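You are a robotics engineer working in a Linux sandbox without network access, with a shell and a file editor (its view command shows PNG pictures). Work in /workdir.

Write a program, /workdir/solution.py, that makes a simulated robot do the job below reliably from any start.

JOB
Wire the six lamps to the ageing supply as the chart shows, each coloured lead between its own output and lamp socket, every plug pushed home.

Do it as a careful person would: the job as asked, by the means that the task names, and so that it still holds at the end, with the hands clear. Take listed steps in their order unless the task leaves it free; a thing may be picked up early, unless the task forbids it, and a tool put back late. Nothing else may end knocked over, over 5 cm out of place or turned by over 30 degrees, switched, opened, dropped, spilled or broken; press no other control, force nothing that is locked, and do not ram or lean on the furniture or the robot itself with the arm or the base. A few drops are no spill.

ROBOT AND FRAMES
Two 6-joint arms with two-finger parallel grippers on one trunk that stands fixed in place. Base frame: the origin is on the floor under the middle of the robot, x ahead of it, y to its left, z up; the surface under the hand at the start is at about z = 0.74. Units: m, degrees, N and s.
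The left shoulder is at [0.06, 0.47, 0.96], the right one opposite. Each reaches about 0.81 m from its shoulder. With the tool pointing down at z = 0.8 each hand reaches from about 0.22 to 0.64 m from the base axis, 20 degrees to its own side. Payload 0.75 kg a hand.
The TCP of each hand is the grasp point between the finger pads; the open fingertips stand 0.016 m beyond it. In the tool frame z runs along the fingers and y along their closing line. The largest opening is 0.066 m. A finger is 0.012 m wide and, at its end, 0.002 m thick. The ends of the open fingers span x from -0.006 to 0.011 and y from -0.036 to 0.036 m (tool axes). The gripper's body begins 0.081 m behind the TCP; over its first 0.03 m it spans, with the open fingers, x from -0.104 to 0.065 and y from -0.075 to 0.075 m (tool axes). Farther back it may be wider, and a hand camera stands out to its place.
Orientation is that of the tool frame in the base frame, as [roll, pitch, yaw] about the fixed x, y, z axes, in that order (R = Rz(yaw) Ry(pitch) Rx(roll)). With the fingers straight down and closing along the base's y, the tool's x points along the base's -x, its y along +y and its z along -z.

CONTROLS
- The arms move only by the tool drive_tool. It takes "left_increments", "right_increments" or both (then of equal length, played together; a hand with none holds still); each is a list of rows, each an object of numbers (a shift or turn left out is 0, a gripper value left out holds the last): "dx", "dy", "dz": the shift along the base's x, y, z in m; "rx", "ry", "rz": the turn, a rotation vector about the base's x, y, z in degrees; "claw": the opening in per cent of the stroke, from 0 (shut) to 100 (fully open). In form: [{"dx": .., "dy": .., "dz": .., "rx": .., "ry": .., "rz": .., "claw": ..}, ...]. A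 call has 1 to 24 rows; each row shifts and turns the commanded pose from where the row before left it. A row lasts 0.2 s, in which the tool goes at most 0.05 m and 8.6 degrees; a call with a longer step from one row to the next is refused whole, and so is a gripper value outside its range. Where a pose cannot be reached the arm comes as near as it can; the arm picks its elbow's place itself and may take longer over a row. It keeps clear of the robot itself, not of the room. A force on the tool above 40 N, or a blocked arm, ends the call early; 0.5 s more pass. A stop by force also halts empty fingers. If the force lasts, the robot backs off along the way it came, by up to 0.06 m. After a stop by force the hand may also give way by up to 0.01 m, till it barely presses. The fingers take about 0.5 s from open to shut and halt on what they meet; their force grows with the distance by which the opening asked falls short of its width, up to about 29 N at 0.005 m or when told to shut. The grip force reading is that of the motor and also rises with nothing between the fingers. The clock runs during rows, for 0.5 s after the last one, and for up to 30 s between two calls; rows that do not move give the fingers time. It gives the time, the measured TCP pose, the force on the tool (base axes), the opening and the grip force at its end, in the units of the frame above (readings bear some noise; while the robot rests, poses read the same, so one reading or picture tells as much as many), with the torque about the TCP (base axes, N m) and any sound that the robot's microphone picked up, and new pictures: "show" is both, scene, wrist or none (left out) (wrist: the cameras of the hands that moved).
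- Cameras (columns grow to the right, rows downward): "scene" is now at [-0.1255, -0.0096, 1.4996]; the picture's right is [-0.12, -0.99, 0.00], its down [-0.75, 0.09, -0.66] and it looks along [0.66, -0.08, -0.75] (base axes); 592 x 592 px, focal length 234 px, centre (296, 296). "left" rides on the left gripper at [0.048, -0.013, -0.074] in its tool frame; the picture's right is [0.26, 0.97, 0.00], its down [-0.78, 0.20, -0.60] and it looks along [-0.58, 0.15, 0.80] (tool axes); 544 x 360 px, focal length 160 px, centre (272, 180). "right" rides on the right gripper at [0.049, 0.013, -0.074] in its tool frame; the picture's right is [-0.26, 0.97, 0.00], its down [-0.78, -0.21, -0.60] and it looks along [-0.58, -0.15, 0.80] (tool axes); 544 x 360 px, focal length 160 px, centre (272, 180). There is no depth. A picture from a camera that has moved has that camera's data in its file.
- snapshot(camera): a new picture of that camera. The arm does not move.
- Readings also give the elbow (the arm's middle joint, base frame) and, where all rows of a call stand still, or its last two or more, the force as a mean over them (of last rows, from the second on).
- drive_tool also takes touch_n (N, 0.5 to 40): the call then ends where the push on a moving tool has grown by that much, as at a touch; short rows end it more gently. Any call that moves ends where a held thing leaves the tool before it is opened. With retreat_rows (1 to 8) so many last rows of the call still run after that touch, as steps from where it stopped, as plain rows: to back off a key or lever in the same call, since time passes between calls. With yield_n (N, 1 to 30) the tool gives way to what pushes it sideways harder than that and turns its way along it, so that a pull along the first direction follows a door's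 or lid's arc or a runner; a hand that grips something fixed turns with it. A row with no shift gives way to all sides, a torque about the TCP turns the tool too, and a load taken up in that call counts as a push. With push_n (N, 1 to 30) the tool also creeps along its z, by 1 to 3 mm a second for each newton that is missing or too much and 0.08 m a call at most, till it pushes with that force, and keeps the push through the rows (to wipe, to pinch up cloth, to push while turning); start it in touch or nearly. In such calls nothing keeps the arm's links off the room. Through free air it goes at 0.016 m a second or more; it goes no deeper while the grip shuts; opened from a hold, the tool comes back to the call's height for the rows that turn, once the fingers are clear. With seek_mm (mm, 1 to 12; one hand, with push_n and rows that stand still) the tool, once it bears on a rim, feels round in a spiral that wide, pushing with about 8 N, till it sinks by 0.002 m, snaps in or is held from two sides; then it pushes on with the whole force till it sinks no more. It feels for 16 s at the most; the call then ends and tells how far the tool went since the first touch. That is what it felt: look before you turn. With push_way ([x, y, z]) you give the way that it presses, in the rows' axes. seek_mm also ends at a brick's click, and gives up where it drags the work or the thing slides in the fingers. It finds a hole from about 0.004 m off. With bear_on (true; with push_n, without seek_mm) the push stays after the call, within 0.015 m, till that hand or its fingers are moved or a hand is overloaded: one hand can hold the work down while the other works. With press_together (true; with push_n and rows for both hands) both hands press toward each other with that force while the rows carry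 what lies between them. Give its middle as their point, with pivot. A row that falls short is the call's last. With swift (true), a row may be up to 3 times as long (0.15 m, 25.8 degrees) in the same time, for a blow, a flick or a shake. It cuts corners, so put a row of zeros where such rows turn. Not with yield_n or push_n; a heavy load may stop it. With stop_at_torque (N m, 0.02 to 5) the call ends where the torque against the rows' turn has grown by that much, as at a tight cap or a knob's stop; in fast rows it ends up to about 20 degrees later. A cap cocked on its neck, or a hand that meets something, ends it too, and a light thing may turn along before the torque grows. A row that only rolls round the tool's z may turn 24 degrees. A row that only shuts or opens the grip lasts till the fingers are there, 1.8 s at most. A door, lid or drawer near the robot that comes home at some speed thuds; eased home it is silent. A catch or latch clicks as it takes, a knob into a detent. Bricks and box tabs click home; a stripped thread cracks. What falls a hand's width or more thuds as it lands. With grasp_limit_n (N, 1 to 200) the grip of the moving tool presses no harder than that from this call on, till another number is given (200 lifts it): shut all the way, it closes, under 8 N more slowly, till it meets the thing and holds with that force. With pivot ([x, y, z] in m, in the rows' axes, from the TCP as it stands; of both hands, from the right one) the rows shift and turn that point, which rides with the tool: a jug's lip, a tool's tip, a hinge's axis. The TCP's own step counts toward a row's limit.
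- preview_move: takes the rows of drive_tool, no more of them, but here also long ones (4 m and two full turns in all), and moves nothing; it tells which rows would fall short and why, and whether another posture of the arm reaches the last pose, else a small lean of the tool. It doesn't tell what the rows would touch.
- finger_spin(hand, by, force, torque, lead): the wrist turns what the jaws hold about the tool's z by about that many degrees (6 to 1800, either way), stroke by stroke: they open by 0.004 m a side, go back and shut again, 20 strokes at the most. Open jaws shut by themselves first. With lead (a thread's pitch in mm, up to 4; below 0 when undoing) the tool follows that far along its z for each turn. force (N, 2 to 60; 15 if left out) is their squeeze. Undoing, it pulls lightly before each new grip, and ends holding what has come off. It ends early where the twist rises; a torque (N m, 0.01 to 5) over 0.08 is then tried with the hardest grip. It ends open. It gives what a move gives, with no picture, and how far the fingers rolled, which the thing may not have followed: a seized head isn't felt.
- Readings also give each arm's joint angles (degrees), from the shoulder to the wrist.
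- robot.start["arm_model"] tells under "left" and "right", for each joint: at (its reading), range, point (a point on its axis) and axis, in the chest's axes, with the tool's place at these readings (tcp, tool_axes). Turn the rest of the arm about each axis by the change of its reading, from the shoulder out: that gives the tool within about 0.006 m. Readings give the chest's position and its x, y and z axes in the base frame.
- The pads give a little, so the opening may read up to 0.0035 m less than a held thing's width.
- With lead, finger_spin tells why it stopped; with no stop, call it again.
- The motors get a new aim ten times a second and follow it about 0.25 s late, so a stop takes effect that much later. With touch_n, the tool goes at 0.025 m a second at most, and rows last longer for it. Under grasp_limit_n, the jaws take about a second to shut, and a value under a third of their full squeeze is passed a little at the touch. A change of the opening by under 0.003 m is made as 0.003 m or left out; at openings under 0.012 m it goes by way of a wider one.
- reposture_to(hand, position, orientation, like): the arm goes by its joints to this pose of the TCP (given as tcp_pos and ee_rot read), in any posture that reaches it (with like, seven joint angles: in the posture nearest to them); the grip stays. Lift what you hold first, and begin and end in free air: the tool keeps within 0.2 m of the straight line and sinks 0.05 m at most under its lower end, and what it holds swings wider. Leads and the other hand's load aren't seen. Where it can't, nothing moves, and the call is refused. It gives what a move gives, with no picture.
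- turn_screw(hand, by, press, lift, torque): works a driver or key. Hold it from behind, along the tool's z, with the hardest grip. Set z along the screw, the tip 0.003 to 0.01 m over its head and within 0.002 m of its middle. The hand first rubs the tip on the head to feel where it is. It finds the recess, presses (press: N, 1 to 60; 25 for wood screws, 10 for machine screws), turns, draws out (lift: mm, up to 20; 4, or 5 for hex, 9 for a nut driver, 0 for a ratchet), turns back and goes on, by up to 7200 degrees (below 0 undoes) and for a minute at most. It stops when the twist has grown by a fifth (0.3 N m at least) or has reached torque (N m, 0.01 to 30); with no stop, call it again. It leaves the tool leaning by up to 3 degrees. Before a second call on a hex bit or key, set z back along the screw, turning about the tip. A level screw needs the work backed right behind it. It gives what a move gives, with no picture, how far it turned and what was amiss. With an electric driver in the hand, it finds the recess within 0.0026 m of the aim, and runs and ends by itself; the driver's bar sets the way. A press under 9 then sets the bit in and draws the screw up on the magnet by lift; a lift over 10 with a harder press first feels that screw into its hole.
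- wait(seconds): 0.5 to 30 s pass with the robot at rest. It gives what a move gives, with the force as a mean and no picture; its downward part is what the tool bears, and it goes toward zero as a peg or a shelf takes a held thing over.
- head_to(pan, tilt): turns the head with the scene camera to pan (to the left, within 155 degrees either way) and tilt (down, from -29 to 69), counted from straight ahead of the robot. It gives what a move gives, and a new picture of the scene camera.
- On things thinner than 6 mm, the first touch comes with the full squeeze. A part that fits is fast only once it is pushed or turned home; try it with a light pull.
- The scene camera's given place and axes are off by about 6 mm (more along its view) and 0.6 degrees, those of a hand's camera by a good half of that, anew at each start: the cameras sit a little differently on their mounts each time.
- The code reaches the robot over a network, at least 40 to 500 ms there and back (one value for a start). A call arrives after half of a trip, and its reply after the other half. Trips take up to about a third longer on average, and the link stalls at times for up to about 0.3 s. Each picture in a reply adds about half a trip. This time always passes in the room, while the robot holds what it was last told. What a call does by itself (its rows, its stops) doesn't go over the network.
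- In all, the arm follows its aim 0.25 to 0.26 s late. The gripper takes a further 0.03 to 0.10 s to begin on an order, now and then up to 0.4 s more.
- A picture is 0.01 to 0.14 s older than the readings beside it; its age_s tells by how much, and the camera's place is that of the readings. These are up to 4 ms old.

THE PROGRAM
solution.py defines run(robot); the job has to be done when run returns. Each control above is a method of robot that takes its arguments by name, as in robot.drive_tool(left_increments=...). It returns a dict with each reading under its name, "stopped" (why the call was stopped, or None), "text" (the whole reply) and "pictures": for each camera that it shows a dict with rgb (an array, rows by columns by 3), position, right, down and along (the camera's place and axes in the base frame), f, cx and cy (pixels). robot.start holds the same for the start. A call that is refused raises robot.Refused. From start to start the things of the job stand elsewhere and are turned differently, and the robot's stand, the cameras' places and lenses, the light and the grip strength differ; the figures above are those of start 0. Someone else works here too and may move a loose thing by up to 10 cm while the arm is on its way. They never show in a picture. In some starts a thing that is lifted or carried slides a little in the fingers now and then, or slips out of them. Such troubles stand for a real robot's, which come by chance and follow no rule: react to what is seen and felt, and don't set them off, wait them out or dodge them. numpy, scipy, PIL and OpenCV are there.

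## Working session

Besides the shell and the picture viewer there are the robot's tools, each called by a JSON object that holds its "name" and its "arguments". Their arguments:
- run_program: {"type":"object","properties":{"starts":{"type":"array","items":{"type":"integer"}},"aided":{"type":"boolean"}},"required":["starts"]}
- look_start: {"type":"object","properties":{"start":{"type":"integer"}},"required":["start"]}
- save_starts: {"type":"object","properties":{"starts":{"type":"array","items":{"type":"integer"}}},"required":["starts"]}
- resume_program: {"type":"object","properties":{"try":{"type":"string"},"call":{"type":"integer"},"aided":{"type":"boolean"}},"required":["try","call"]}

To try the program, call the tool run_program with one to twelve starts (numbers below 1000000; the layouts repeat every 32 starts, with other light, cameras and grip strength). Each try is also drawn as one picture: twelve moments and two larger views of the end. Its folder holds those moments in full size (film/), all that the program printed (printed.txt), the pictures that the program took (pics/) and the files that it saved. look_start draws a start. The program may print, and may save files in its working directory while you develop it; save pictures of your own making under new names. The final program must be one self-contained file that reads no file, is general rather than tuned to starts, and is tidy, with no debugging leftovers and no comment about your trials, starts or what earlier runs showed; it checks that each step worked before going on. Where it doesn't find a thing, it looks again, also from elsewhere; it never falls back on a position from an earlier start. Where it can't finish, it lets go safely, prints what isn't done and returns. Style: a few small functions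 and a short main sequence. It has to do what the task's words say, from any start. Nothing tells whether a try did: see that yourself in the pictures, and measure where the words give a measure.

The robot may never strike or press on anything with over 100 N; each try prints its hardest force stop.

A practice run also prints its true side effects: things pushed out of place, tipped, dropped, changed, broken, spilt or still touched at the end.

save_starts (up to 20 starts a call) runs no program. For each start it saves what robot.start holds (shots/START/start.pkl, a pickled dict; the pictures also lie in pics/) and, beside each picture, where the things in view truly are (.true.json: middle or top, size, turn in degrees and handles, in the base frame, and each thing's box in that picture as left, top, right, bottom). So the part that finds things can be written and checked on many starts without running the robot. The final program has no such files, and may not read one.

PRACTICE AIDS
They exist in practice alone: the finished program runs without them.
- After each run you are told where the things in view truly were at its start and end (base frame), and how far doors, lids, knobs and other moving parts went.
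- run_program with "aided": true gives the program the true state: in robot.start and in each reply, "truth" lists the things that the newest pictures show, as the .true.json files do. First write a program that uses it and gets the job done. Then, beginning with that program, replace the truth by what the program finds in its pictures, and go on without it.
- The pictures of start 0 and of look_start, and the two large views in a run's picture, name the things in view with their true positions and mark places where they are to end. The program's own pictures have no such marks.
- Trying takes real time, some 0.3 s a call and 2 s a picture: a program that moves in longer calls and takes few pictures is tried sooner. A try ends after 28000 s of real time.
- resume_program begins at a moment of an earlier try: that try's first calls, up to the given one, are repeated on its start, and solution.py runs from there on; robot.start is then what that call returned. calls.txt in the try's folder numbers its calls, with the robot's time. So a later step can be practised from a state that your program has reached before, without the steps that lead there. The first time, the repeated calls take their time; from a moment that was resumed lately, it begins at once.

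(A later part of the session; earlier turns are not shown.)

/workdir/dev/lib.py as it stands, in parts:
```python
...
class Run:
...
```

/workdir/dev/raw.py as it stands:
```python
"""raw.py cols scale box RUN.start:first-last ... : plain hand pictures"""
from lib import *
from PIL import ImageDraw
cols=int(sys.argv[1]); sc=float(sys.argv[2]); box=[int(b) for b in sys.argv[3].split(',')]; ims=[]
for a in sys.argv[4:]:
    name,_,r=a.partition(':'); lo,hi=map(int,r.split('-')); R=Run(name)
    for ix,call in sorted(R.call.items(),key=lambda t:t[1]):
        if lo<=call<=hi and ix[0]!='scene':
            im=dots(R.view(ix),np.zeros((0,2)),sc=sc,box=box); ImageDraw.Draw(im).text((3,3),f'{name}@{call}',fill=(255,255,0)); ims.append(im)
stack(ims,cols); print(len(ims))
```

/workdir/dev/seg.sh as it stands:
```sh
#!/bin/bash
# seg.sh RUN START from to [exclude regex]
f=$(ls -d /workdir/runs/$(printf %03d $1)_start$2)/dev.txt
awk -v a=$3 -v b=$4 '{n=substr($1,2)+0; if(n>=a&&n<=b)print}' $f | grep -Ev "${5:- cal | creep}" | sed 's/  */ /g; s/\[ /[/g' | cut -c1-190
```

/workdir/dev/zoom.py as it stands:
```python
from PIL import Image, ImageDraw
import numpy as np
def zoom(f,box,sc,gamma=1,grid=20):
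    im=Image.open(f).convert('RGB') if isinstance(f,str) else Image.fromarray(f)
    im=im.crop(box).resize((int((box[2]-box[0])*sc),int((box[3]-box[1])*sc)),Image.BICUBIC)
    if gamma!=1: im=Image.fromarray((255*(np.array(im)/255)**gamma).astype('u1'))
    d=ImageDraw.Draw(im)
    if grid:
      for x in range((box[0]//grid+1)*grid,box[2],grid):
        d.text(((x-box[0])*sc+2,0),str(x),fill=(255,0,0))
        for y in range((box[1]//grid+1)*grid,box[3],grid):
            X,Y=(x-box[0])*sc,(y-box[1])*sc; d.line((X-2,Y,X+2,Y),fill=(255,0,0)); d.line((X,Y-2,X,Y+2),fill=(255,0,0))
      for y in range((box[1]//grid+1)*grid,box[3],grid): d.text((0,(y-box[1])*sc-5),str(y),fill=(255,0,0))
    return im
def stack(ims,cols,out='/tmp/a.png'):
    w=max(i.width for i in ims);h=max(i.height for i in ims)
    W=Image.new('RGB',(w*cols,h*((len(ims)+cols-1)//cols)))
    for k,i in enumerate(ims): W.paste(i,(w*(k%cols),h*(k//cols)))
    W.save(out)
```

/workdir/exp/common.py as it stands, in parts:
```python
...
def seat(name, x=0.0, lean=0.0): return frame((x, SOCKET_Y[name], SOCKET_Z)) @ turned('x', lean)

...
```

{"name": "run_program", "arguments": {"starts": [87,88,89,107,109,83,82,103,65,66,76,100], "aided": true}}

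```text
start 87: the program ran to its end; ended at 1322 s after 882 calls; force stops 0; side effects: none; picture: runs/025_start87/film.png
truly, at the start (base frame, m): red lead middle [0.422, -0.091, 0.745]; red plug middle [0.367, 0.037, 0.746], turned -82.0 degrees; red plug middle [0.425, 0.048, 0.746], turned -107.0 degrees; yellow lead middle [0.439, 0.202, 0.755]; yellow plug middle [0.391, 0.317, 0.747], turned -150.0 degrees; yellow plug middle [0.457, 0.345, 0.746], turned 174.0 degrees; green lead middle [0.258, -0.219, 0.743]; green plug middle [0.227, -0.354, 0.746], turned -112.0 degrees; green plug middle [0.277, -0.356, 0.746], turned -71.0 degrees; blue lead middle [0.311, 0.414, 0.743]; blue plug middle [0.325, 0.552, 0.746], turned -64.0 degrees; blue plug middle [0.373, 0.538, 0.746], turned -149.0 degrees; white lead middle [0.412, -0.173, 0.743]; white plug middle [0.407, -0.312, 0.746], turned -56.0 degrees; white plug middle [0.456, -0.303, 0.746], turned -137.0 degrees; orange lead middle [0.454, 0.128, 0.751]
truly, at the end (base frame, m): red lead middle [0.428, 0.258, 0.754]; red plug middle [0.48, 0.175, 0.78], turned -39.0 degrees; red plug middle [0.481, 0.37, 0.78], turned 79.0 degrees; yellow lead middle [0.398, 0.274, 0.757]; yellow plug middle [0.48, 0.464, 0.78], turned -88.0 degrees; green lead middle [0.424, -0.047, 0.76]; green plug middle [0.481, -0.176, 0.78], turned -124.0 degrees; blue lead middle [0.417, 0.15, 0.77]; blue plug middle [0.481, 0.276, 0.78], turned 5.0 degrees; blue plug middle [0.481, 0.025, 0.78], turned -45.0 degrees; white lead middle [0.397, -0.174, 0.763]; white plug middle [0.48, -0.363, 0.78], turned 88.0 degrees; white plug middle [0.48, -0.024, 0.78], turned -116.0 degrees; orange lead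 middle [0.42, -0.111, 0.77]; orange plug middle [0.481, -0.27, 0.78], turned -92.0 degrees; orange plug middle [0.481, -0.075, 0.779], turned 0.0 degrees
All six leads are wired as the chart shows: {'orange': '6E', 'red': '1B', 'green': '3D', 'blue': '4C', 'white': '5F', 'yellow': '2A'}

start 88: the program ran to its end; ended at 784 s after 684 calls; force stops 0; side effects: none; picture: runs/025_start88/film.png
truly, at the start (base frame, m): red lead middle [0.284, -0.029, 0.743]; red plug middle [0.245, 0.106, 0.746], turned 81.0 degrees; red plug middle [0.297, 0.108, 0.746], turned -76.0 degrees; yellow lead middle [0.307, 0.261, 0.744]; yellow plug middle [0.362, 0.383, 0.746], turned -33.0 degrees; yellow plug middle [0.408, 0.362, 0.746], turned -2.0 degrees; green lead middle [0.314, -0.258, 0.743]; green plug middle [0.253, -0.383, 0.746], turned -125.0 degrees; green plug middle [0.301, -0.396, 0.746], turned -84.0 degrees; blue lead middle [0.265, 0.163, 0.743]; blue plug middle [0.258, 0.3, 0.747], turned -95.0 degrees; blue plug middle [0.313, 0.295, 0.746], turned 138.0 degrees; white lead middle [0.406, -0.301, 0.743]; white plug middle [0.414, -0.439, 0.746], turned -96.0 degrees; white plug middle [0.462, -0.428, 0.746], turned -55.0 degrees; orange lead middle [0.352, 0.051, 0.743]
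truly, at the end (base frame, m): red lead middle [0.428, 0.2, 0.773]; red plug middle [0.481, 0.125, 0.78], turned -136.0 degrees; red plug middle [0.48, 0.32, 0.78], turned 92.0 degrees; yellow lead middle [0.407, 0.232, 0.763]; yellow plug middle [0.481, 0.075, 0.78], turned -131.0 degrees; yellow plug middle [0.481, 0.414, 0.78], turned 92.0 degrees; green lead middle [0.406, -0.066, 0.769]; green plug middle [0.48, 0.025, 0.781], turned -74.0 degrees; green plug middle [0.481, -0.226, 0.78], turned 14.0 degrees; blue lead middle [0.432, 0.065, 0.758]; blue plug middle [0.481, -0.025, 0.78], turned -89.0 degrees; blue plug middle [0.48, 0.226, 0.78], turned 162.0 degrees; white lead middle [0.39, -0.244, 0.77]; white plug middle [0.481, -0.075, 0.78], turned 150.0 degrees; white plug middle [0.481, -0.414, 0.78], turned 83.0 degrees; orange lead middle [0.428, -0.205, 0.755]
All six leads are wired as the chart shows: {'orange': '6E', 'red': '1B', 'blue': '4C', 'green': '3D', 'white': '5F', 'yellow': '2A'}

start 89: the program ran to its end; ended at 1676 s after 1052 calls; force stops 0; side effects: none; picture: runs/025_start89/film.png
truly, at the start (base frame, m): red lead middle [0.314, 0.046, 0.743]; red plug middle [0.3, 0.184, 0.746], turned 13.0 degrees; red plug middle [0.35, 0.18, 0.746], turned -5.0 degrees; yellow lead middle [0.461, 0.196, 0.743]; yellow plug middle [0.393, 0.317, 0.746], turned -105.0 degrees; yellow plug middle [0.44, 0.333, 0.746], turned -80.0 degrees; green lead middle [0.305, -0.314, 0.743]; green plug middle [0.352, -0.445, 0.746], turned -79.0 degrees; green plug middle [0.395, -0.419, 0.746], turned -38.0 degrees; blue lead middle [0.281, 0.355, 0.743]; blue plug middle [0.28, 0.494, 0.746], turned -57.0 degrees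; blue plug middle [0.329, 0.485, 0.746], turned -142.0 degrees; white lead middle [0.463, -0.189, 0.743]; white plug middle [0.438, -0.325, 0.746], turned -110.0 degrees; white plug middle [0.488, -0.325, 0.746], turned -68.0 degrees; orange lead middle [0.348, 0.142, 0.747]
truly, at the end (base frame, m): red lead middle [0.475, 0.249, 0.756]; red plug middle [0.531, 0.175, 0.78], turned -87.0 degrees; red plug middle [0.531, 0.37, 0.78], turned 10.0 degrees; yellow lead middle [0.447, 0.286, 0.766]; yellow plug middle [0.531, 0.125, 0.78], turned 164.0 degrees; yellow plug middle [0.531, 0.464, 0.78], turned 96.0 degrees; green lead middle [0.483, -0.037, 0.761]; green plug middle [0.531, -0.176, 0.78], turned -95.0 degrees; green plug middle [0.531, 0.075, 0.78], turned -89.0 degrees; blue lead middle [0.488, 0.136, 0.767]; blue plug middle [0.531, 0.276, 0.78], turned 103.0 degrees; blue plug middle [0.53, 0.025, 0.78], turned -103.0 degrees; white lead middle [0.463, -0.197, 0.771]; white plug middle [0.531, -0.364, 0.78], turned 90.0 degrees; white plug middle [0.531, -0.025, 0.78], turned -136.0 degrees; orange lead middle [0.432, -0.155, 0.758]
All six leads are wired as the chart shows: {'orange': '6E', 'red': '1B', 'blue': '4C', 'green': '3D', 'white': '5F', 'yellow': '2A'}

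start 107: the program ran to its end; ended at 746 s after 668 calls; force stops 0; side effects: none; picture: runs/025_start107/film.png
truly, at the start (base frame, m): red lead middle [0.233, -0.088, 0.743]; red plug middle [0.235, 0.051, 0.746], turned -125.0 degrees; red plug middle [0.284, 0.041, 0.746], turned -74.0 degrees; yellow lead middle [0.438, 0.195, 0.743]; yellow plug middle [0.377, 0.316, 0.746], turned 99.0 degrees; yellow plug middle [0.424, 0.334, 0.746], turned 121.0 degrees; green lead middle [0.336, -0.18, 0.744]; green plug middle [0.284, -0.309, 0.746], turned 157.0 degrees; green plug middle [0.333, -0.318, 0.747], turned -99.0 degrees; blue lead middle [0.241, 0.306, 0.743]; blue plug middle [0.263, 0.443, 0.746], turned -67.0 degrees; blue plug middle [0.31, 0.426, 0.746], turned -152.0 degrees; white lead middle [0.38, -0.246, 0.743]; white plug middle [0.412, -0.38, 0.746], turned 147.0 degrees; white plug middle [0.458, -0.36, 0.746], turned 62.0 degrees; orange lead middle [0.372, 0.1, 0.743]
truly, at the end (base frame, m): red lead middle [0.355, 0.22, 0.757]; red plug middle [0.481, 0.32, 0.78], turned 90.0 degrees; red plug middle [0.481, 0.125, 0.78], turned -88.0 degrees; yellow lead middle [0.379, 0.245, 0.764]; yellow plug middle [0.48, 0.414, 0.78], turned 99.0 degrees; yellow plug middle [0.481, 0.075, 0.78], turned -14.0 degrees; green lead middle [0.428, -0.068, 0.763]; green plug middle [0.481, 0.025, 0.78], turned -90.0 degrees; green plug middle [0.481, -0.226, 0.78], turned 62.0 degrees; blue lead middle [0.421, 0.067, 0.764]; blue plug middle [0.481, -0.025, 0.78], turned -97.0 degrees; blue plug middle [0.481, 0.226, 0.78], turned -66.0 degrees; white lead middle [0.385, -0.242, 0.76]; white plug middle [0.481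, -0.414, 0.78], turned 93.0 degrees; white plug middle [0.48, -0.075, 0.78], turned -62.0 degrees; orange lead middle [0.43, -0.201, 0.754]
All six leads are wired as the chart shows: {'orange': '6E', 'red': '1B', 'green': '3D', 'blue': '4C', 'white': '5F', 'yellow': '2A'}

start 109: the program ran to its end; ended at 1331 s after 941 calls; force stops 2, the hardest at 40 N; side effects: none; picture: runs/025_start109/film.png
truly, at the start (base frame, m): red lead middle [0.414, -0.172, 0.743]; red plug middle [0.325, -0.066, 0.746], turned -84.0 degrees; red plug middle [0.368, -0.041, 0.746], turned -33.0 degrees; yellow lead middle [0.416, 0.101, 0.744]; yellow plug middle [0.369, 0.234, 0.746], turned 161.0 degrees; yellow plug middle [0.391, 0.23, 0.747], turned -69.0 degrees; green lead middle [0.399, -0.423, 0.743]; green plug middle [0.332, -0.545, 0.746], turned -128.0 degrees; green plug middle [0.38, -0.561, 0.746], turned -86.0 degrees; blue lead middle [0.347, 0.274, 0.743]; blue plug middle [0.39, 0.402, 0.746], turned -82.0 degrees; blue plug middle [0.436, 0.382, 0.746], turned -44.0 degrees; white lead middle [0.508, -0.247, 0.743]; white plug middle [0.48, -0.372, 0.746], turned -110.0 degrees; white plug middle [0.527, -0.389, 0.746], turned -134.0 degrees; orange lead middle [0.454, 0.068, 0.743]
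truly, at the end (base frame, m): red lead middle [0.478, 0.1, 0.766]; red plug middle [0.531, 0.22, 0.78], turned -51.0 degrees; yellow lead middle [0.48, 0.161, 0.774]; yellow plug middle [0.53, 0.314, 0.78], turned 98.0 degrees; yellow plug middle [0.531, -0.025, 0.78], turned -91.0 degrees; green lead middle [0.494, -0.195, 0.755]; green plug middle [0.531, -0.075, 0.78], turned 132.0 degrees; blue lead middle [0.457, 0.001, 0.758]; blue plug middle [0.53, -0.124, 0.78], turned -52.0 degrees; white lead middle [0.433, -0.349, 0.76]; white plug middle [0.531, -0.514, 0.78], turned -89.0 degrees; white plug middle [0.531, -0.175, 0.78], turned -62.0 degrees; orange lead middle [0.467, -0.25, 0.762]; orange plug middle [0.531, -0.225, 0.78], turned 167.0 degrees; orange plug middle [0.531, -0.42, 0.78], turned 91.0 degrees; sample lamp middle [0.595, -0.514, 0.848], turned -170.0 degrees
All six leads are wired as the chart shows: {'orange': '6E', 'red': '1B', 'blue': '4C', 'green': '3D', 'white': '5F', 'yellow': '2A'}

start 83: the program ran to its end; ended at 971 s after 767 calls; force stops 1, the hardest at 40 N; side effects: none; picture: runs/025_start83/film.png
truly, at the start (base frame, m): red lead middle [0.309, 0.055, 0.743]; red plug middle [0.282, 0.193, 0.746], turned 118.0 degrees; red plug middle [0.323, 0.19, 0.746], turned -78.0 degrees; yellow lead middle [0.415, 0.176, 0.743]; yellow plug middle [0.324, 0.28, 0.746], turned -98.0 degrees; yellow plug middle [0.367, 0.306, 0.746], turned 114.0 degrees; green lead middle [0.232, -0.383, 0.743]; green plug middle [0.249, -0.521, 0.746], turned -91.0 degrees; green plug middle [0.297, -0.506, 0.746], turned -54.0 degrees; blue lead middle [0.402, 0.286, 0.744]; blue plug middle [0.306, 0.373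, 0.746], turned -153.0 degrees; blue plug middle [0.337, 0.417, 0.746], turned -161.0 degrees; white lead middle [0.315, -0.208, 0.743]; white plug middle [0.341, -0.345, 0.746], turned -89.0 degrees; white plug middle [0.388, -0.327, 0.746], turned -47.0 degrees; orange lead middle [0.382, 0.085, 0.743]
truly, at the end (base frame, m): red lead middle [0.437, 0.123, 0.761]; red plug middle [0.481, 0.075, 0.78], turned -34.0 degrees; red plug middle [0.481, 0.27, 0.78], turned -85.0 degrees; yellow lead middle [0.429, 0.177, 0.762]; yellow plug middle [0.481, 0.025, 0.78], turned -95.0 degrees; yellow plug middle [0.481, 0.364, 0.78], turned 91.0 degrees; green lead middle [0.433, -0.114, 0.759]; green plug middle [0.481, -0.025, 0.78], turned 96.0 degrees; green plug middle [0.481, -0.276, 0.78], turned 163.0 degrees; blue lead middle [0.426, 0.071, 0.762]; blue plug middle [0.481, -0.075, 0.78], turned -90.0 degrees; white lead middle [0.41, -0.282, 0.763]; white plug middle [0.481, -0.125, 0.78], turned -168.0 degrees; white plug middle [0.481, -0.464, 0.78], turned -88.0 degrees; orange lead middle [0.438, -0.222, 0.761]; orange plug middle [0.48, -0.175, 0.78], turned -131.0 degrees
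All six leads are wired as the chart shows: {'orange': '6E', 'red': '1B', 'blue': '4C', 'green': '3D', 'white': '5F', 'yellow': '2A'}

start 82: the program ran to its end; ended at 1159 s after 975 calls; force stops 0; side effects: none; picture: runs/025_start82/film.png
truly, at the start (base frame, m): red lead middle [0.254, -0.007, 0.742]; red plug middle [0.279, 0.13, 0.746], turned -109.0 degrees; red plug middle [0.326, 0.112, 0.746], turned -22.0 degrees; yellow lead middle [0.45, 0.343, 0.743]; yellow plug middle [0.381, 0.463, 0.746], turned -105.0 degrees; yellow plug middle [0.428, 0.48, 0.746], turned -79.0 degrees; green lead middle [0.319, -0.167, 0.743]; green plug middle [0.268, -0.296, 0.746], turned -121.0 degrees; green plug middle [0.317, -0.306, 0.746], turned -79.0 degrees; blue lead middle [0.336, 0.335, 0.743]; blue plug middle [0.286, 0.464, 0.746], turned -37.0 degrees; blue plug middle [0.335, 0.473, 0.746], turned -122.0 degrees; white lead middle [0.393, -0.231, 0.743]; white plug middle [0.376, -0.368, 0.746], turned -107.0 degrees; white plug middle [0.426, -0.366, 0.746], turned -65.0 degrees; orange lead middle [0.511, -0.021, 0.743]
truly, at the end (base frame, m): red lead middle [0.407, 0.254, 0.756]; red plug middle [0.53, 0.369, 0.78], turned -76.0 degrees; yellow lead middle [0.438, 0.295, 0.768]; yellow plug middle [0.531, 0.464, 0.78], turned 93.0 degrees; green lead middle [0.466, -0.047, 0.766]; green plug middle [0.531, -0.176, 0.78], turned 114.0 degrees; blue lead middle [0.485, 0.14, 0.764]; white lead middle [0.435, -0.187, 0.76]; white plug middle [0.531, -0.364, 0.78], turned 83.0 degrees; white plug middle [0.531, -0.025, 0.78], turned 119.0 degrees; orange lead middle [0.457, -0.107, 0.772]; orange plug middle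 [0.53, -0.074, 0.78], turned 88.0 degrees; orange plug middle [0.531, -0.27, 0.78], turned 128.0 degrees; sample lamp middle [0.595, 0.464, 0.848], turned 90.0 degrees; sample lamp middle [0.595, 0.37, 0.848], turned 140.0 degrees; sample lamp middle [0.595, -0.364, 0.848], turned -170.0 degrees
All six leads are wired as the chart shows: {'red': '1B', 'orange': '6E', 'green': '3D', 'blue': '4C', 'white': '5F', 'yellow': '2A'}

start 103: the program ran to its end; ended at 1287 s after 1067 calls; force stops 2, the hardest at 40 N; side effects: none; picture: runs/025_start103/film.png
truly, at the start (base frame, m): red lead middle [0.334, -0.007, 0.743]; red plug middle [0.276, 0.106, 0.747], turned 125.0 degrees; red plug middle [0.317, 0.134, 0.746], turned 21.0 degrees; yellow lead middle [0.39, 0.269, 0.743]; yellow plug middle [0.425, 0.403, 0.746], turned -156.0 degrees; yellow plug middle [0.47, 0.383, 0.746], turned -135.0 degrees; green lead middle [0.423, -0.359, 0.743]; green plug middle [0.349, -0.476, 0.746], turned -132.0 degrees; green plug middle [0.395, -0.495, 0.746], turned -90.0 degrees; blue lead middle [0.291, 0.208, 0.743]; blue plug middle [0.286, 0.333, 0.746], turned -106.0 degrees; blue plug middle [0.335, 0.342, 0.746], turned 40.0 degrees; white lead middle [0.253, -0.252, 0.743]; white plug middle [0.272, -0.389, 0.746], turned -91.0 degrees; white plug middle [0.32, -0.373, 0.746], turned -50.0 degrees; orange lead middle [0.414, 0.148, 0.743]
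truly, at the end (base frame, m): red lead middle [0.428, 0.234, 0.755]; red plug middle [0.481, 0.32, 0.78], turned 87.0 degrees; yellow lead middle [0.422, 0.222, 0.76]; yellow plug middle [0.481, 0.075, 0.78], turned -112.0 degrees; yellow plug middle [0.481, 0.414, 0.78], turned 87.0 degrees; green lead middle [0.441, -0.111, 0.756]; green plug middle [0.481, -0.226, 0.78], turned 9.0 degrees; blue lead middle [0.431, 0.104, 0.76]; blue plug middle [0.481, -0.025, 0.78], turned -86.0 degrees; blue plug middle [0.48, 0.226, 0.779], turned 34.0 degrees; white lead middle [0.387, -0.243, 0.76]; white plug middle [0.481, -0.414, 0.78], turned 90.0 degrees; white plug middle [0.48, -0.075, 0.781], turned -50.0 degrees; orange lead middle [0.433, -0.168, 0.757]; orange plug middle [0.481, -0.125, 0.78], turned -109.0 degrees; orange plug middle [0.481, -0.32, 0.78], turned 90.0 degrees
All six leads are wired as the chart shows: {'orange': '6E', 'red': '1B', 'blue': '4C', 'green': '3D', 'yellow': '2A', 'white': '5F'}

start 65: the program ran to its end; ended at 1714 s after 1050 calls; force stops 0; side effects: none; picture: runs/025_start65/film.png
truly, at the start (base frame, m): red lead middle [0.327, 0.009, 0.743]; red plug middle [0.278, 0.138, 0.746], turned -99.0 degrees; red plug middle [0.327, 0.148, 0.746], turned -53.0 degrees; yellow lead middle [0.388, 0.157, 0.743]; yellow plug middle [0.363, 0.293, 0.746], turned -123.0 degrees; yellow plug middle [0.413, 0.293, 0.746], turned -101.0 degrees; green lead middle [0.369, -0.155, 0.746]; green plug middle [0.385, -0.278, 0.746], turned -121.0 degrees; green plug middle [0.435, -0.28, 0.746], turned 174.0 degrees; blue lead middle [0.276, 0.208, 0.743]; blue plug middle [0.235, 0.34, 0.746], turned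 -40.0 degrees; blue plug middle [0.284, 0.346, 0.746], turned -125.0 degrees; white lead middle [0.379, -0.218, 0.743]; white plug middle [0.347, -0.353, 0.746], turned -108.0 degrees; white plug middle [0.397, -0.355, 0.746], turned -76.0 degrees; orange lead middle [0.442, 0.028, 0.744]
truly, at the end (base frame, m): red lead middle [0.437, 0.183, 0.758]; red plug middle [0.481, 0.32, 0.78], turned -86.0 degrees; yellow lead middle [0.384, 0.239, 0.76]; yellow plug middle [0.481, 0.414, 0.78], turned 89.0 degrees; green lead middle [0.364, -0.116, 0.762]; green plug middle [0.481, -0.226, 0.78], turned 88.0 degrees; blue lead middle [0.399, 0.112, 0.768]; blue plug middle [0.48, -0.024, 0.78], turned 81.0 degrees; white lead middle [0.387, -0.243, 0.769]; white plug middle [0.48, -0.075, 0.78], turned -72.0 degrees; white plug middle [0.481, -0.414, 0.78], turned 94.0 degrees; orange lead middle [0.364, -0.184, 0.758]; orange plug middle [0.48, -0.319, 0.78], turned 149.0 degrees; orange plug middle [0.481, -0.125, 0.78], turned 169.0 degrees; sample lamp middle [0.545, 0.414, 0.848], turned 90.0 degrees; sample lamp middle [0.545, -0.414, 0.848], turned -170.0 degrees
All six leads are wired as the chart shows: {'red': '1B', 'orange': '6E', 'blue': '4C', 'green': '3D', 'white': '5F', 'yellow': '2A'}

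start 66: the program ran to its end; ended at 891 s after 675 calls; force stops 0; side effects: none; picture: runs/025_start66/film.png
truly, at the start (base frame, m): red lead middle [0.37, 0.046, 0.743]; red plug middle [0.305, 0.168, 0.747], turned -72.0 degrees; red plug middle [0.352, 0.184, 0.746], turned 47.0 degrees; yellow lead middle [0.318, 0.204, 0.744]; yellow plug middle [0.321, 0.343, 0.746], turned -118.0 degrees; yellow plug middle [0.369, 0.332, 0.746], turned -138.0 degrees; green lead middle [0.386, -0.338, 0.743]; green plug middle [0.395, -0.433, 0.746], turned 108.0 degrees; green plug middle [0.437, -0.459, 0.746], turned -165.0 degrees; blue lead middle [0.31, 0.3, 0.743]; blue plug middle [0.29, 0.432, 0.746], turned -52.0 degrees; blue plug middle [0.34, 0.44, 0.746], turned 99.0 degrees; white lead middle [0.434, -0.205, 0.743]; white plug middle [0.406, -0.341, 0.746], turned 76.0 degrees; white plug middle [0.456, -0.342, 0.746], turned -70.0 degrees; orange lead middle [0.498, 0.197, 0.743]
truly, at the end (base frame, m): red lead middle [0.45, 0.217, 0.77]; red plug middle [0.531, 0.37, 0.78], turned 90.0 degrees; red plug middle [0.531, 0.175, 0.78], turned -88.0 degrees; yellow lead middle [0.441, 0.28, 0.763]; yellow plug middle [0.531, 0.125, 0.78], turned 159.0 degrees; yellow plug middle [0.531, 0.464, 0.78], turned 93.0 degrees; green lead middle [0.448, -0.047, 0.755]; green plug middle [0.531, 0.075, 0.78], turned -89.0 degrees; green plug middle [0.531, -0.176, 0.78], turned 118.0 degrees; blue lead middle [0.464, 0.173, 0.773]; blue plug middle [0.531, 0.276, 0.78], turned 137.0 degrees; blue plug middle [0.531, 0.025, 0.78], turned -95.0 degrees; white lead middle [0.455, -0.182, 0.761]; white plug middle [0.531, -0.025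, 0.78], turned 116.0 degrees; white plug middle [0.531, -0.364, 0.78], turned 94.0 degrees; orange lead middle [0.479, -0.15, 0.758]
All six leads are wired as the chart shows: {'orange': '6E', 'red': '1B', 'blue': '4C', 'green': '3D', 'white': '5F', 'yellow': '2A'}

start 76: the program ran to its end; ended at 935 s after 743 calls; force stops 0; side effects: none; picture: runs/025_start76/film.png
truly, at the start (base frame, m): red lead middle [0.338, -0.041, 0.743]; red plug middle [0.262, 0.076, 0.746], turned -91.0 degrees; red plug middle [0.308, 0.095, 0.746], turned -40.0 degrees; yellow lead middle [0.332, 0.365, 0.743]; yellow plug middle [0.361, 0.5, 0.746], turned -167.0 degrees; yellow plug middle [0.407, 0.481, 0.746], turned -67.0 degrees; green lead middle [0.237, -0.116, 0.743]; green plug middle [0.268, -0.251, 0.746], turned -89.0 degrees; green plug middle [0.314, -0.231, 0.746], turned -48.0 degrees; blue lead middle [0.334, 0.231, 0.744]; blue plug middle [0.272, 0.356, 0.747], turned -73.0 degrees; blue plug middle [0.318, 0.367, 0.747], turned -69.0 degrees; white lead middle [0.353, -0.252, 0.743]; white plug middle [0.307, -0.383, 0.746], turned -118.0 degrees; white plug middle [0.357, -0.391, 0.746], turned -77.0 degrees; orange lead middle [0.422, 0.182, 0.743]
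truly, at the end (base frame, m): red lead middle [0.432, 0.248, 0.754]; red plug middle [0.48, 0.175, 0.78], turned -42.0 degrees; red plug middle [0.481, 0.37, 0.78], turned 87.0 degrees; yellow lead middle [0.398, 0.283, 0.764]; yellow plug middle [0.481, 0.125, 0.78], turned -121.0 degrees; yellow plug middle [0.481, 0.464, 0.78], turned 92.0 degrees; green lead middle [0.424, -0.014, 0.763]; green plug middle [0.481, 0.075, 0.78], turned -95.0 degrees; green plug middle [0.481, -0.176, 0.78], turned 12.0 degrees; blue lead middle [0.428, 0.119, 0.764]; blue plug middle [0.48, 0.025, 0.781], turned -180.0 degrees; blue plug middle [0.481, 0.276, 0.78], turned 76.0 degrees; white lead middle [0.41, -0.183, 0.762]; white plug middle [0.481, -0.364, 0.78], turned 85.0 degrees; orange lead middle [0.44, -0.203, 0.76]; orange plug middle [0.481, -0.075, 0.78], turned 170.0 degrees
All six leads are wired as the chart shows: {'red': '1B', 'orange': '6E', 'blue': '4C', 'green': '3D', 'white': '5F', 'yellow': '2A'}

start 100: the program ran to its end; ended at 1528 s after 1190 calls; force stops 0; side effects: none; picture: runs/025_start100/film.png
truly, at the start (base frame, m): red lead middle [0.326, 0.096, 0.743]; red plug middle [0.296, 0.229, 0.746], turned -81.0 degrees; red plug middle [0.345, 0.235, 0.746], turned -22.0 degrees; yellow lead middle [0.453, 0.364, 0.743]; yellow plug middle [0.441, 0.475, 0.746], turned -120.0 degrees; yellow plug middle [0.487, 0.495, 0.746], turned -100.0 degrees; green lead middle [0.416, -0.208, 0.743]; green plug middle [0.423, -0.31, 0.746], turned -55.0 degrees; green plug middle [0.468, -0.33, 0.746], turned 157.0 degrees; blue lead middle [0.352, 0.358, 0.743]; blue plug middle [0.303, 0.487, 0.746], turned -21.0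 degrees; blue plug middle [0.352, 0.497, 0.746], turned -131.0 degrees; white lead middle [0.446, -0.002, 0.743]; white plug middle [0.385, -0.127, 0.747], turned 75.0 degrees; white plug middle [0.434, -0.14, 0.746], turned -107.0 degrees; orange lead middle [0.393, 0.183, 0.743]
truly, at the end (base frame, m): red lead middle [0.406, 0.368, 0.755]; red plug middle [0.53, 0.47, 0.78], turned 93.0 degrees; red plug middle [0.53, 0.275, 0.78], turned -21.0 degrees; yellow lead middle [0.434, 0.4, 0.763]; yellow plug middle [0.531, 0.564, 0.78], turned -90.0 degrees; yellow plug middle [0.531, 0.225, 0.78], turned 57.0 degrees; green lead middle [0.49, 0.07, 0.781]; green plug middle [0.531, -0.076, 0.78], turned -90.0 degrees; green plug middle [0.53, 0.176, 0.78], turned -92.0 degrees; blue lead middle [0.472, 0.253, 0.772]; blue plug middle [0.531, 0.376, 0.78], turned 93.0 degrees; blue plug middle [0.531, 0.125, 0.78], turned 90.0 degrees; white lead middle [0.435, -0.094, 0.758]; white plug middle [0.531, -0.264, 0.78], turned 102.0 degrees; white plug middle [0.531, 0.075, 0.78], turned -93.0 degrees; orange lead middle [0.435, -0.091, 0.761]
All six leads are wired as the chart shows: {'red': '1B', 'orange': '6E', 'blue': '4C', 'green': '3D', 'white': '5F', 'yellow': '2A'}
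```

```bash
cd /workdir; cat > dev/s.sh <<'EOF'
#!/bin/bash
cd /workdir; python3 dev/sumr.py $1 | sed -E 's/seat[0-9]+[0-9A-F]\([-0-9.]+,-?0\.[0-4][0-9]*\) //g; s/ F18//g; s/aside(.)@[0-9]+ (hi )?lay/as\1/g; s/a_cable_lies_over/cover/g; s/something_fingers._way/way/g; s/fingers_missed_cable/missed/g; s/seat[0-9]+(.)\((-[0-9.]+),0.[6-9][0-9]*\) reseat/re\1(\2)/g' | cut -c1-${2:-1300}
EOF
sh dev/s.sh 25
```

```text
start100 1191 calls: asy39 asw61 asy83 asw105 | rB | r1 | oE lay210 ; | o6 | bC hi | b4 | gD T391:way ; | g3 T440:cover ; tug449 ; lay485 ; tug498 ; out3@527 ; tug534 | wF T558:cover ; T565:cover ; tug574 ; T604:cover ; T611:cover ; tug620 ; outF@647 ; | yA | y2 | g3 | w5 T815:cover ; tug824 POP844 ; T848:cover out6@863 re3(-2.0)@867 T874:way | o6 POP905 outD@945 re3(-2.6)@952 seat9723(-2.3,0.86) | gD w17 miss1021 | w5 tug1054 ; re3(-2.0)@1132
start103 1068 calls: asy39 asw61 asidey@69 T69:no_room_to_grip asw84 | oE lay107 ; | o6 hi T166:stopped_row_1_(left_ha STOP166 ; tug175 ; hi | rB | bC | r1 | b4 | gD | g3 hi STOP482 | yA asy503 ; | y2 tug556 POP573 pop, pop573 outC@595 outA@603 | bC | yA | y2 T692:no_room_to_grip ; tug701 ; out2@731 ; tug738 T756:stopped_row_1_(left_ha STOP756 | wF | w5 tug804 T807:no_room_to_grip_cable ; tug816 T819:no_room_to_grip_cable ; tug828 ; miss892 STOP892 miss921 | y2 reA(-2.3)@1018
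start107 669 calls: asy39 asw61 asy83 asidew@91 T91:no_room_to_grip | rB | bC hi lay155 ; | oE | o6 | r1 | gD | g3 | b4 | wF | w5 tug496 ; | yA | y2
start109 942 calls: asy45 asw70 asy93 asidew@101 T101:no_room_to_grip | oE lay117 | bC hi | oE reE(-2.3)@204 seat226E(-1.8,0.93) | o6 | rB hi lay284 ; | r1 re1(-1.9)@373 STOP387 re1(-1.9)@391 STOP406 | b4 lay425 ; | gD | g3 | wF asw567 ; | w5 tug620 ; | yA T710:stopped_row_1_(left_ha STOP710 ; tug720 ; | y2 reE(-4.5)@831 re6(-2.4)@857 reseat@889 STOP903
start65 1051 calls: asy39 asw61 asy83 asw105 | bC | rB hi | r1 hi | oE | o6 | b4 | gD | g3 tug415 ; | wF | w5 | yA hi T583:way ; hi T599:way ; tug609 ; hi T640:way ; hi T655:way ; tug664 ; outA@692 ; hi T705:way ; tug714 ; hi T745:way ; hi T760:way ; tug770 ; | y2 out2@839 ; tug846 POP863 re6(-2.6)@874 outC@909 | bC | y2 tug960 ;
start66 676 calls: asy39 asw61 asy83 asw105 | rB | bC | oE lay208 ; | o6 | r1 | b4 | gD | g3 | wF hi T482:no_spot_for ; | w5 | yA | y2
start76 744 calls: asy39 asw61 | rB | r1 | oE lay170 ; hi T194:no_spot_for ; hi | o6 | bC | b4 hi | gD | g3 | wF | w5 | yA | y2 reseat@618 STOP633 reseat@637 STOP652 re5(-1.6)@681 STOP696
start82 976 calls: asy39 asw61 | rB | gD | r1 | oE aso207 ; tug220 ; | o6 hi | g3 T325:cover ; tug335 ; tug361 ; tug388 ; T425:no_spot_for ; out3@437 ; lay457 POP458 reE(-5.1)@465 out6@495 | o6 | bC lay560 ; | b4 | wF hi T658:way ; hi T672:way ; tug681 ; | w5 | yA | y2 | g3 reE(-2.2)@906
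start83 768 calls: asy40 asw62 asy84 asw106 | oE | o6 | rB | r1 | bC T276:cover ; | b4 hi T330:way ; tug339 ; T363:no_lies ; tug372 ; out4@399 ; tug406 T424:stopped_row_1_(left_ha STOP424 | gD | g3 | wF | w5 | yA asy605 ; | y2 | b4
start87 883 calls: asy40 asw62 asidey@70 T70:no_room_to_grip asidew@71 T71:no_room_to_grip | gD | oE hi lay126 ; lay148 ; hi T169:way ; w17 | o6 hi | rB | r1 hi | g3 | bC | b4 | wF | w5 tug505 ; | yA hi POP580 POP603 out4@623 outC@633 | bC T646:cover ; hi lay668 ; | b4 hi | y2 reseat@817
start88 685 calls: asy39 asw61 asy83 | bC T96:no_lies ; tug105 ; | oE | o6 | rB | r1 hi | b4 T338:cover ; tug347 ; | gD | g3 | wF | w5 | yA | y2
start89 1053 calls: asy41 asw63 asy85 asw107 | rB | oE lay172 ; | bC | gD T262:cover ; | o6 | r1 | b4 | g3 T431:cover ; tug440 ; | wF asidew@505 hi T519:way ; hi T533:way ; tug542 ; T567:no_lies ; T576:no_lies ; tug586 ; outF@613 ; T618:cover | yA | y2 | wF tug707 ; T734:cover ; T749:way ; tug758 ; lay799 ; outF@813 ; tug820 ; | w5 miss919 STOP919 miss939 STOP939 miss959 STOP959 miss979 STOP979 lay980 ;
```

```bash
cd /workdir/dev; python3 scm.py 3 25.100:116 25.100:436 25.100:556 25.65:116 25.65:410 25.65:575 25.89:118 25.89:428 25.89:504 25.82:72 25.82:323 25.82:650 25.83:117 25.83:274 25.83:321 25.103:95 25.103:490 25.103:552
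```

```text
(no output)
```

View /tmp/a.png

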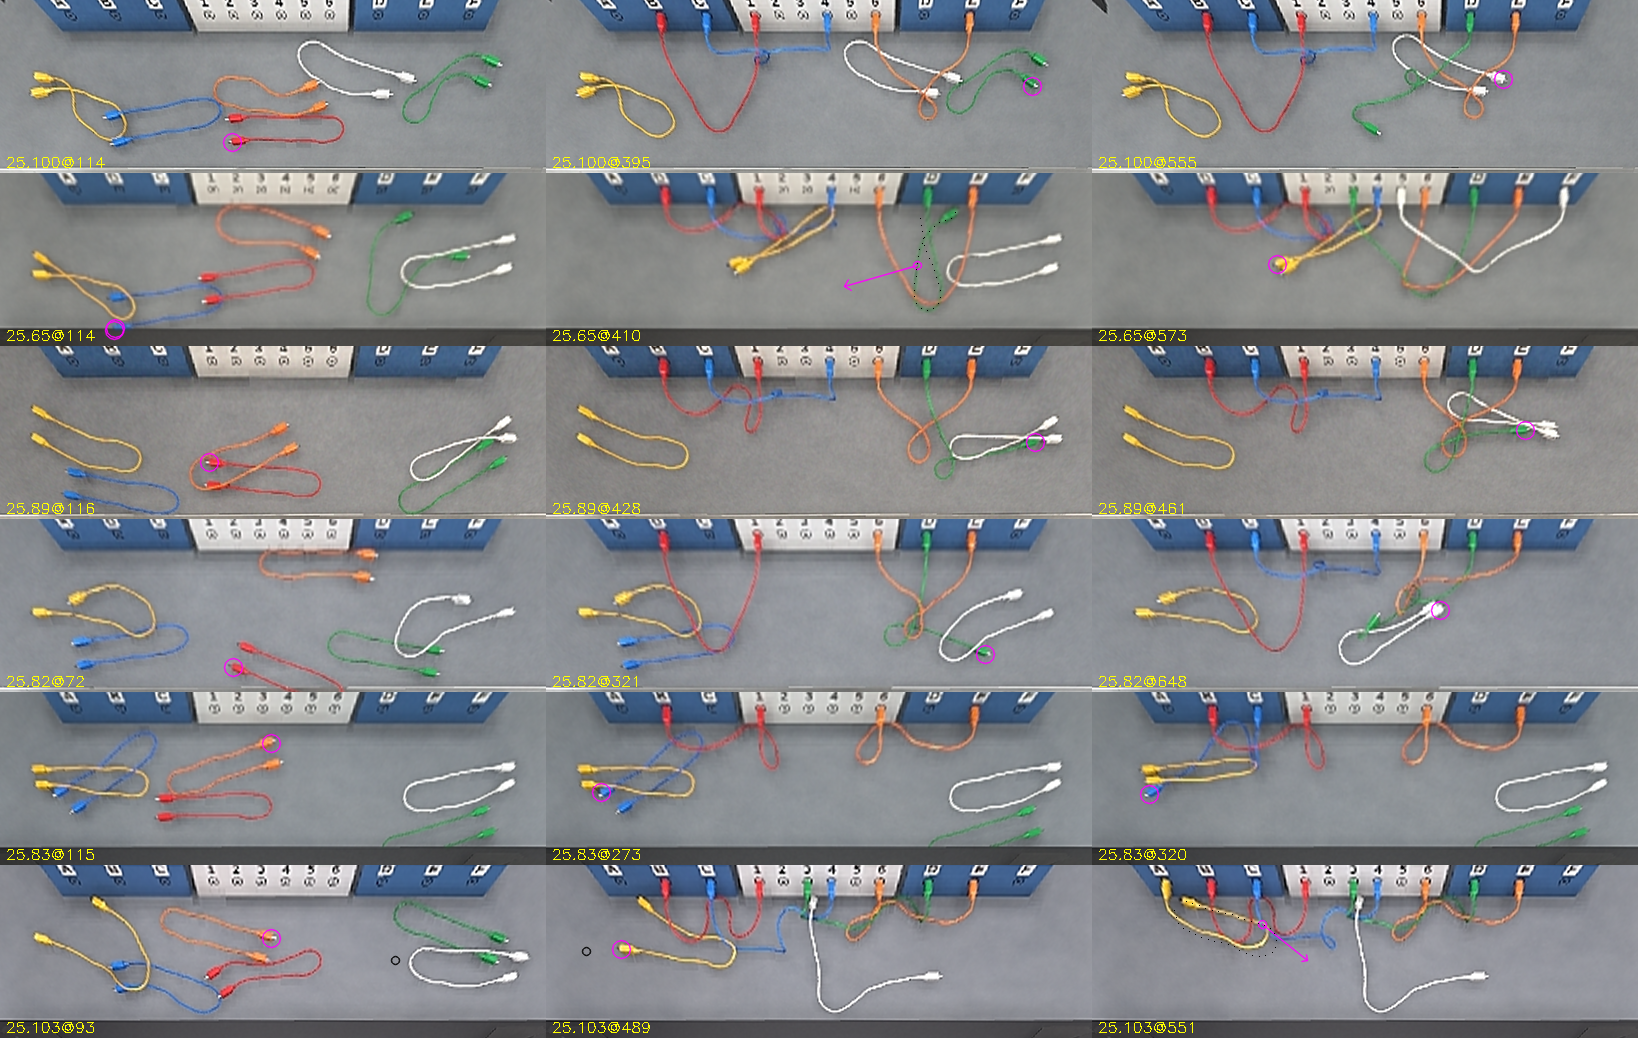

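```bash
cd /workdir/dev; python3 - <<'EOF'
from lib import *
import collections,re
C=collections.Counter()
for run in (24,25):
  for d in sorted(glob.glob(f'/workdir/runs/{run:03d}_start*')):
    R=Run(f"{run}.{d.split('start')[-1]}")
    for i,(n,kw,r) in enumerate(R.log):
        if r.get('stopped'): C[re.sub(r'[-\d.]+','#',r['stopped'])[:150]]+=1
for k,v in C.most_common(): print(v,k)
EOF
cd ..; sh dev/seg.sh 25 89 900 940 'creep|cal |found|cover|sight' | cut -c1-110; cd dev; python3 raw.py 4 1.45 130,50,410,310 25.87:566-579 25.82:443-457 25.100:890-905
```

```text
14 stopped in row # (right hand): the arm was blocked; the commanded pose is now the measured one
5 stopped in row # (left hand): the force on the tool passed its limit at # N (the readings are from after the stop); the commanded pose is now the meas
4 stopped in row # (left hand): the arm was blocked; the commanded pose is now the measured one
1 stopped in row # (left hand): the held thing left the tool; the commanded pose is now the measured one
1 stopped in row # (right hand): the force on the tool passed its limit at # N (the readings are from after the stop); the commanded pose is now the mea
[900] held [0.3 -0.3 -6.6 1.3 11.2 0.1] 0.65 at [-76.7 -75.4 52.9 -1.7 12. 0.6]
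[904] held [0.7 -0.2 -6.6 2.2 10.7 0.3] 0.65 at [-32.5 -75.6 37. 0.3 -0.1 0.1]
[911] push 0 [-9.1 -74.9 40.5 0.2 -0.1 0.1] [-9.8 -13.3 2.6] 
[912] push 0 [-7.1 -74.9 39.7 0.2 -0.1 0.1] [-11.1 -14. 3.4] 
[913] push 0 [-7. -73.5 39. 0.2 0.1 0.1] [-10.2 -12.3 3.9] 
[914] push 3 [-6.7 -72.3 38.8 0.4 0.1 0.4] [-4.7 1.2 1.8] 
[915] push 6 [-6.8 -71.3 38.3 0.5 -0. 0.5] [-13. -5.1 2.6] 
[916] push 9 [-6.6 -71.2 38.2 0.3 -0.1 0.8] [-14.3 -1. 2.8] 
[917] push 12 [-6.5 -71.2 38.2 0.2 -0.2 0.8] [-15.6 3. 2.1] 
[918] push 15 [-6.4 -71.2 38. 0.1 -0.3 0.9] [-20.6 -0.1 2.3] 
[919] pushed 15 [-7.2 -71.6 38.3 -0.1 -0.4 0.9] [-7.4 -9.7 1.5] 
[919] touch
[921] held [0.4 -0.2 -6.7 2.7 10.5 0. ] 0.63 at [-64.3 -73. 33.2 0.1 -0.6 0.7]
[925] held [0.7 -0.5 -7.3 2.4 11.8 -0.3] 0.64 at [-30.7 -74.5 40. -0. 1.3 -0.6]
[930] push 0 [-10.9 -74.2 39.7 -0.1 1.2 -0.6] [-9.7 -14.4 3.2] 
[931] push 0 [-8.4 -74.9 40. -0.1 1.3 -0.6] [-9.5 -13.3 3.9] 
[932] push 0 [-7. -73.8 40.2 -0.2 1.3 -0.6] [-11.4 -15. 3.5] 
[933] push 0 [-7. -73. 39.2 -0.2 1.4 -0.5] [-9.3 -11.9 2.7] 
[934] push 3 [-6.8 -72.7 38.9 -0.3 1.5 -0.3] [-8. -4.5 2.9] 
[935] push 6 [-6.5 -72.5 38.9 -0.3 1.5 -0.3] [-13.4 -3.6 2.8] 
[936] push 9 [-6.2 -72. 38.7 0. 1.3 -0.5] [-12.3 1.6 2.8] 
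[937] push 12 [-6.1 -71.8 38.6 -0.3 1.2 -0.2] [-28. -14.4 4. ] 
[938] push 15 [-5.9 -71.7 38.5 -0.3 1.1 -0.1] [-23. -2.9 3.2] 
[939] pushed 15 [-7.1 -71.2 38.2 -0.6 1.1 0.3] [0.8 0.9 0.1] 
[939] touch
14
```

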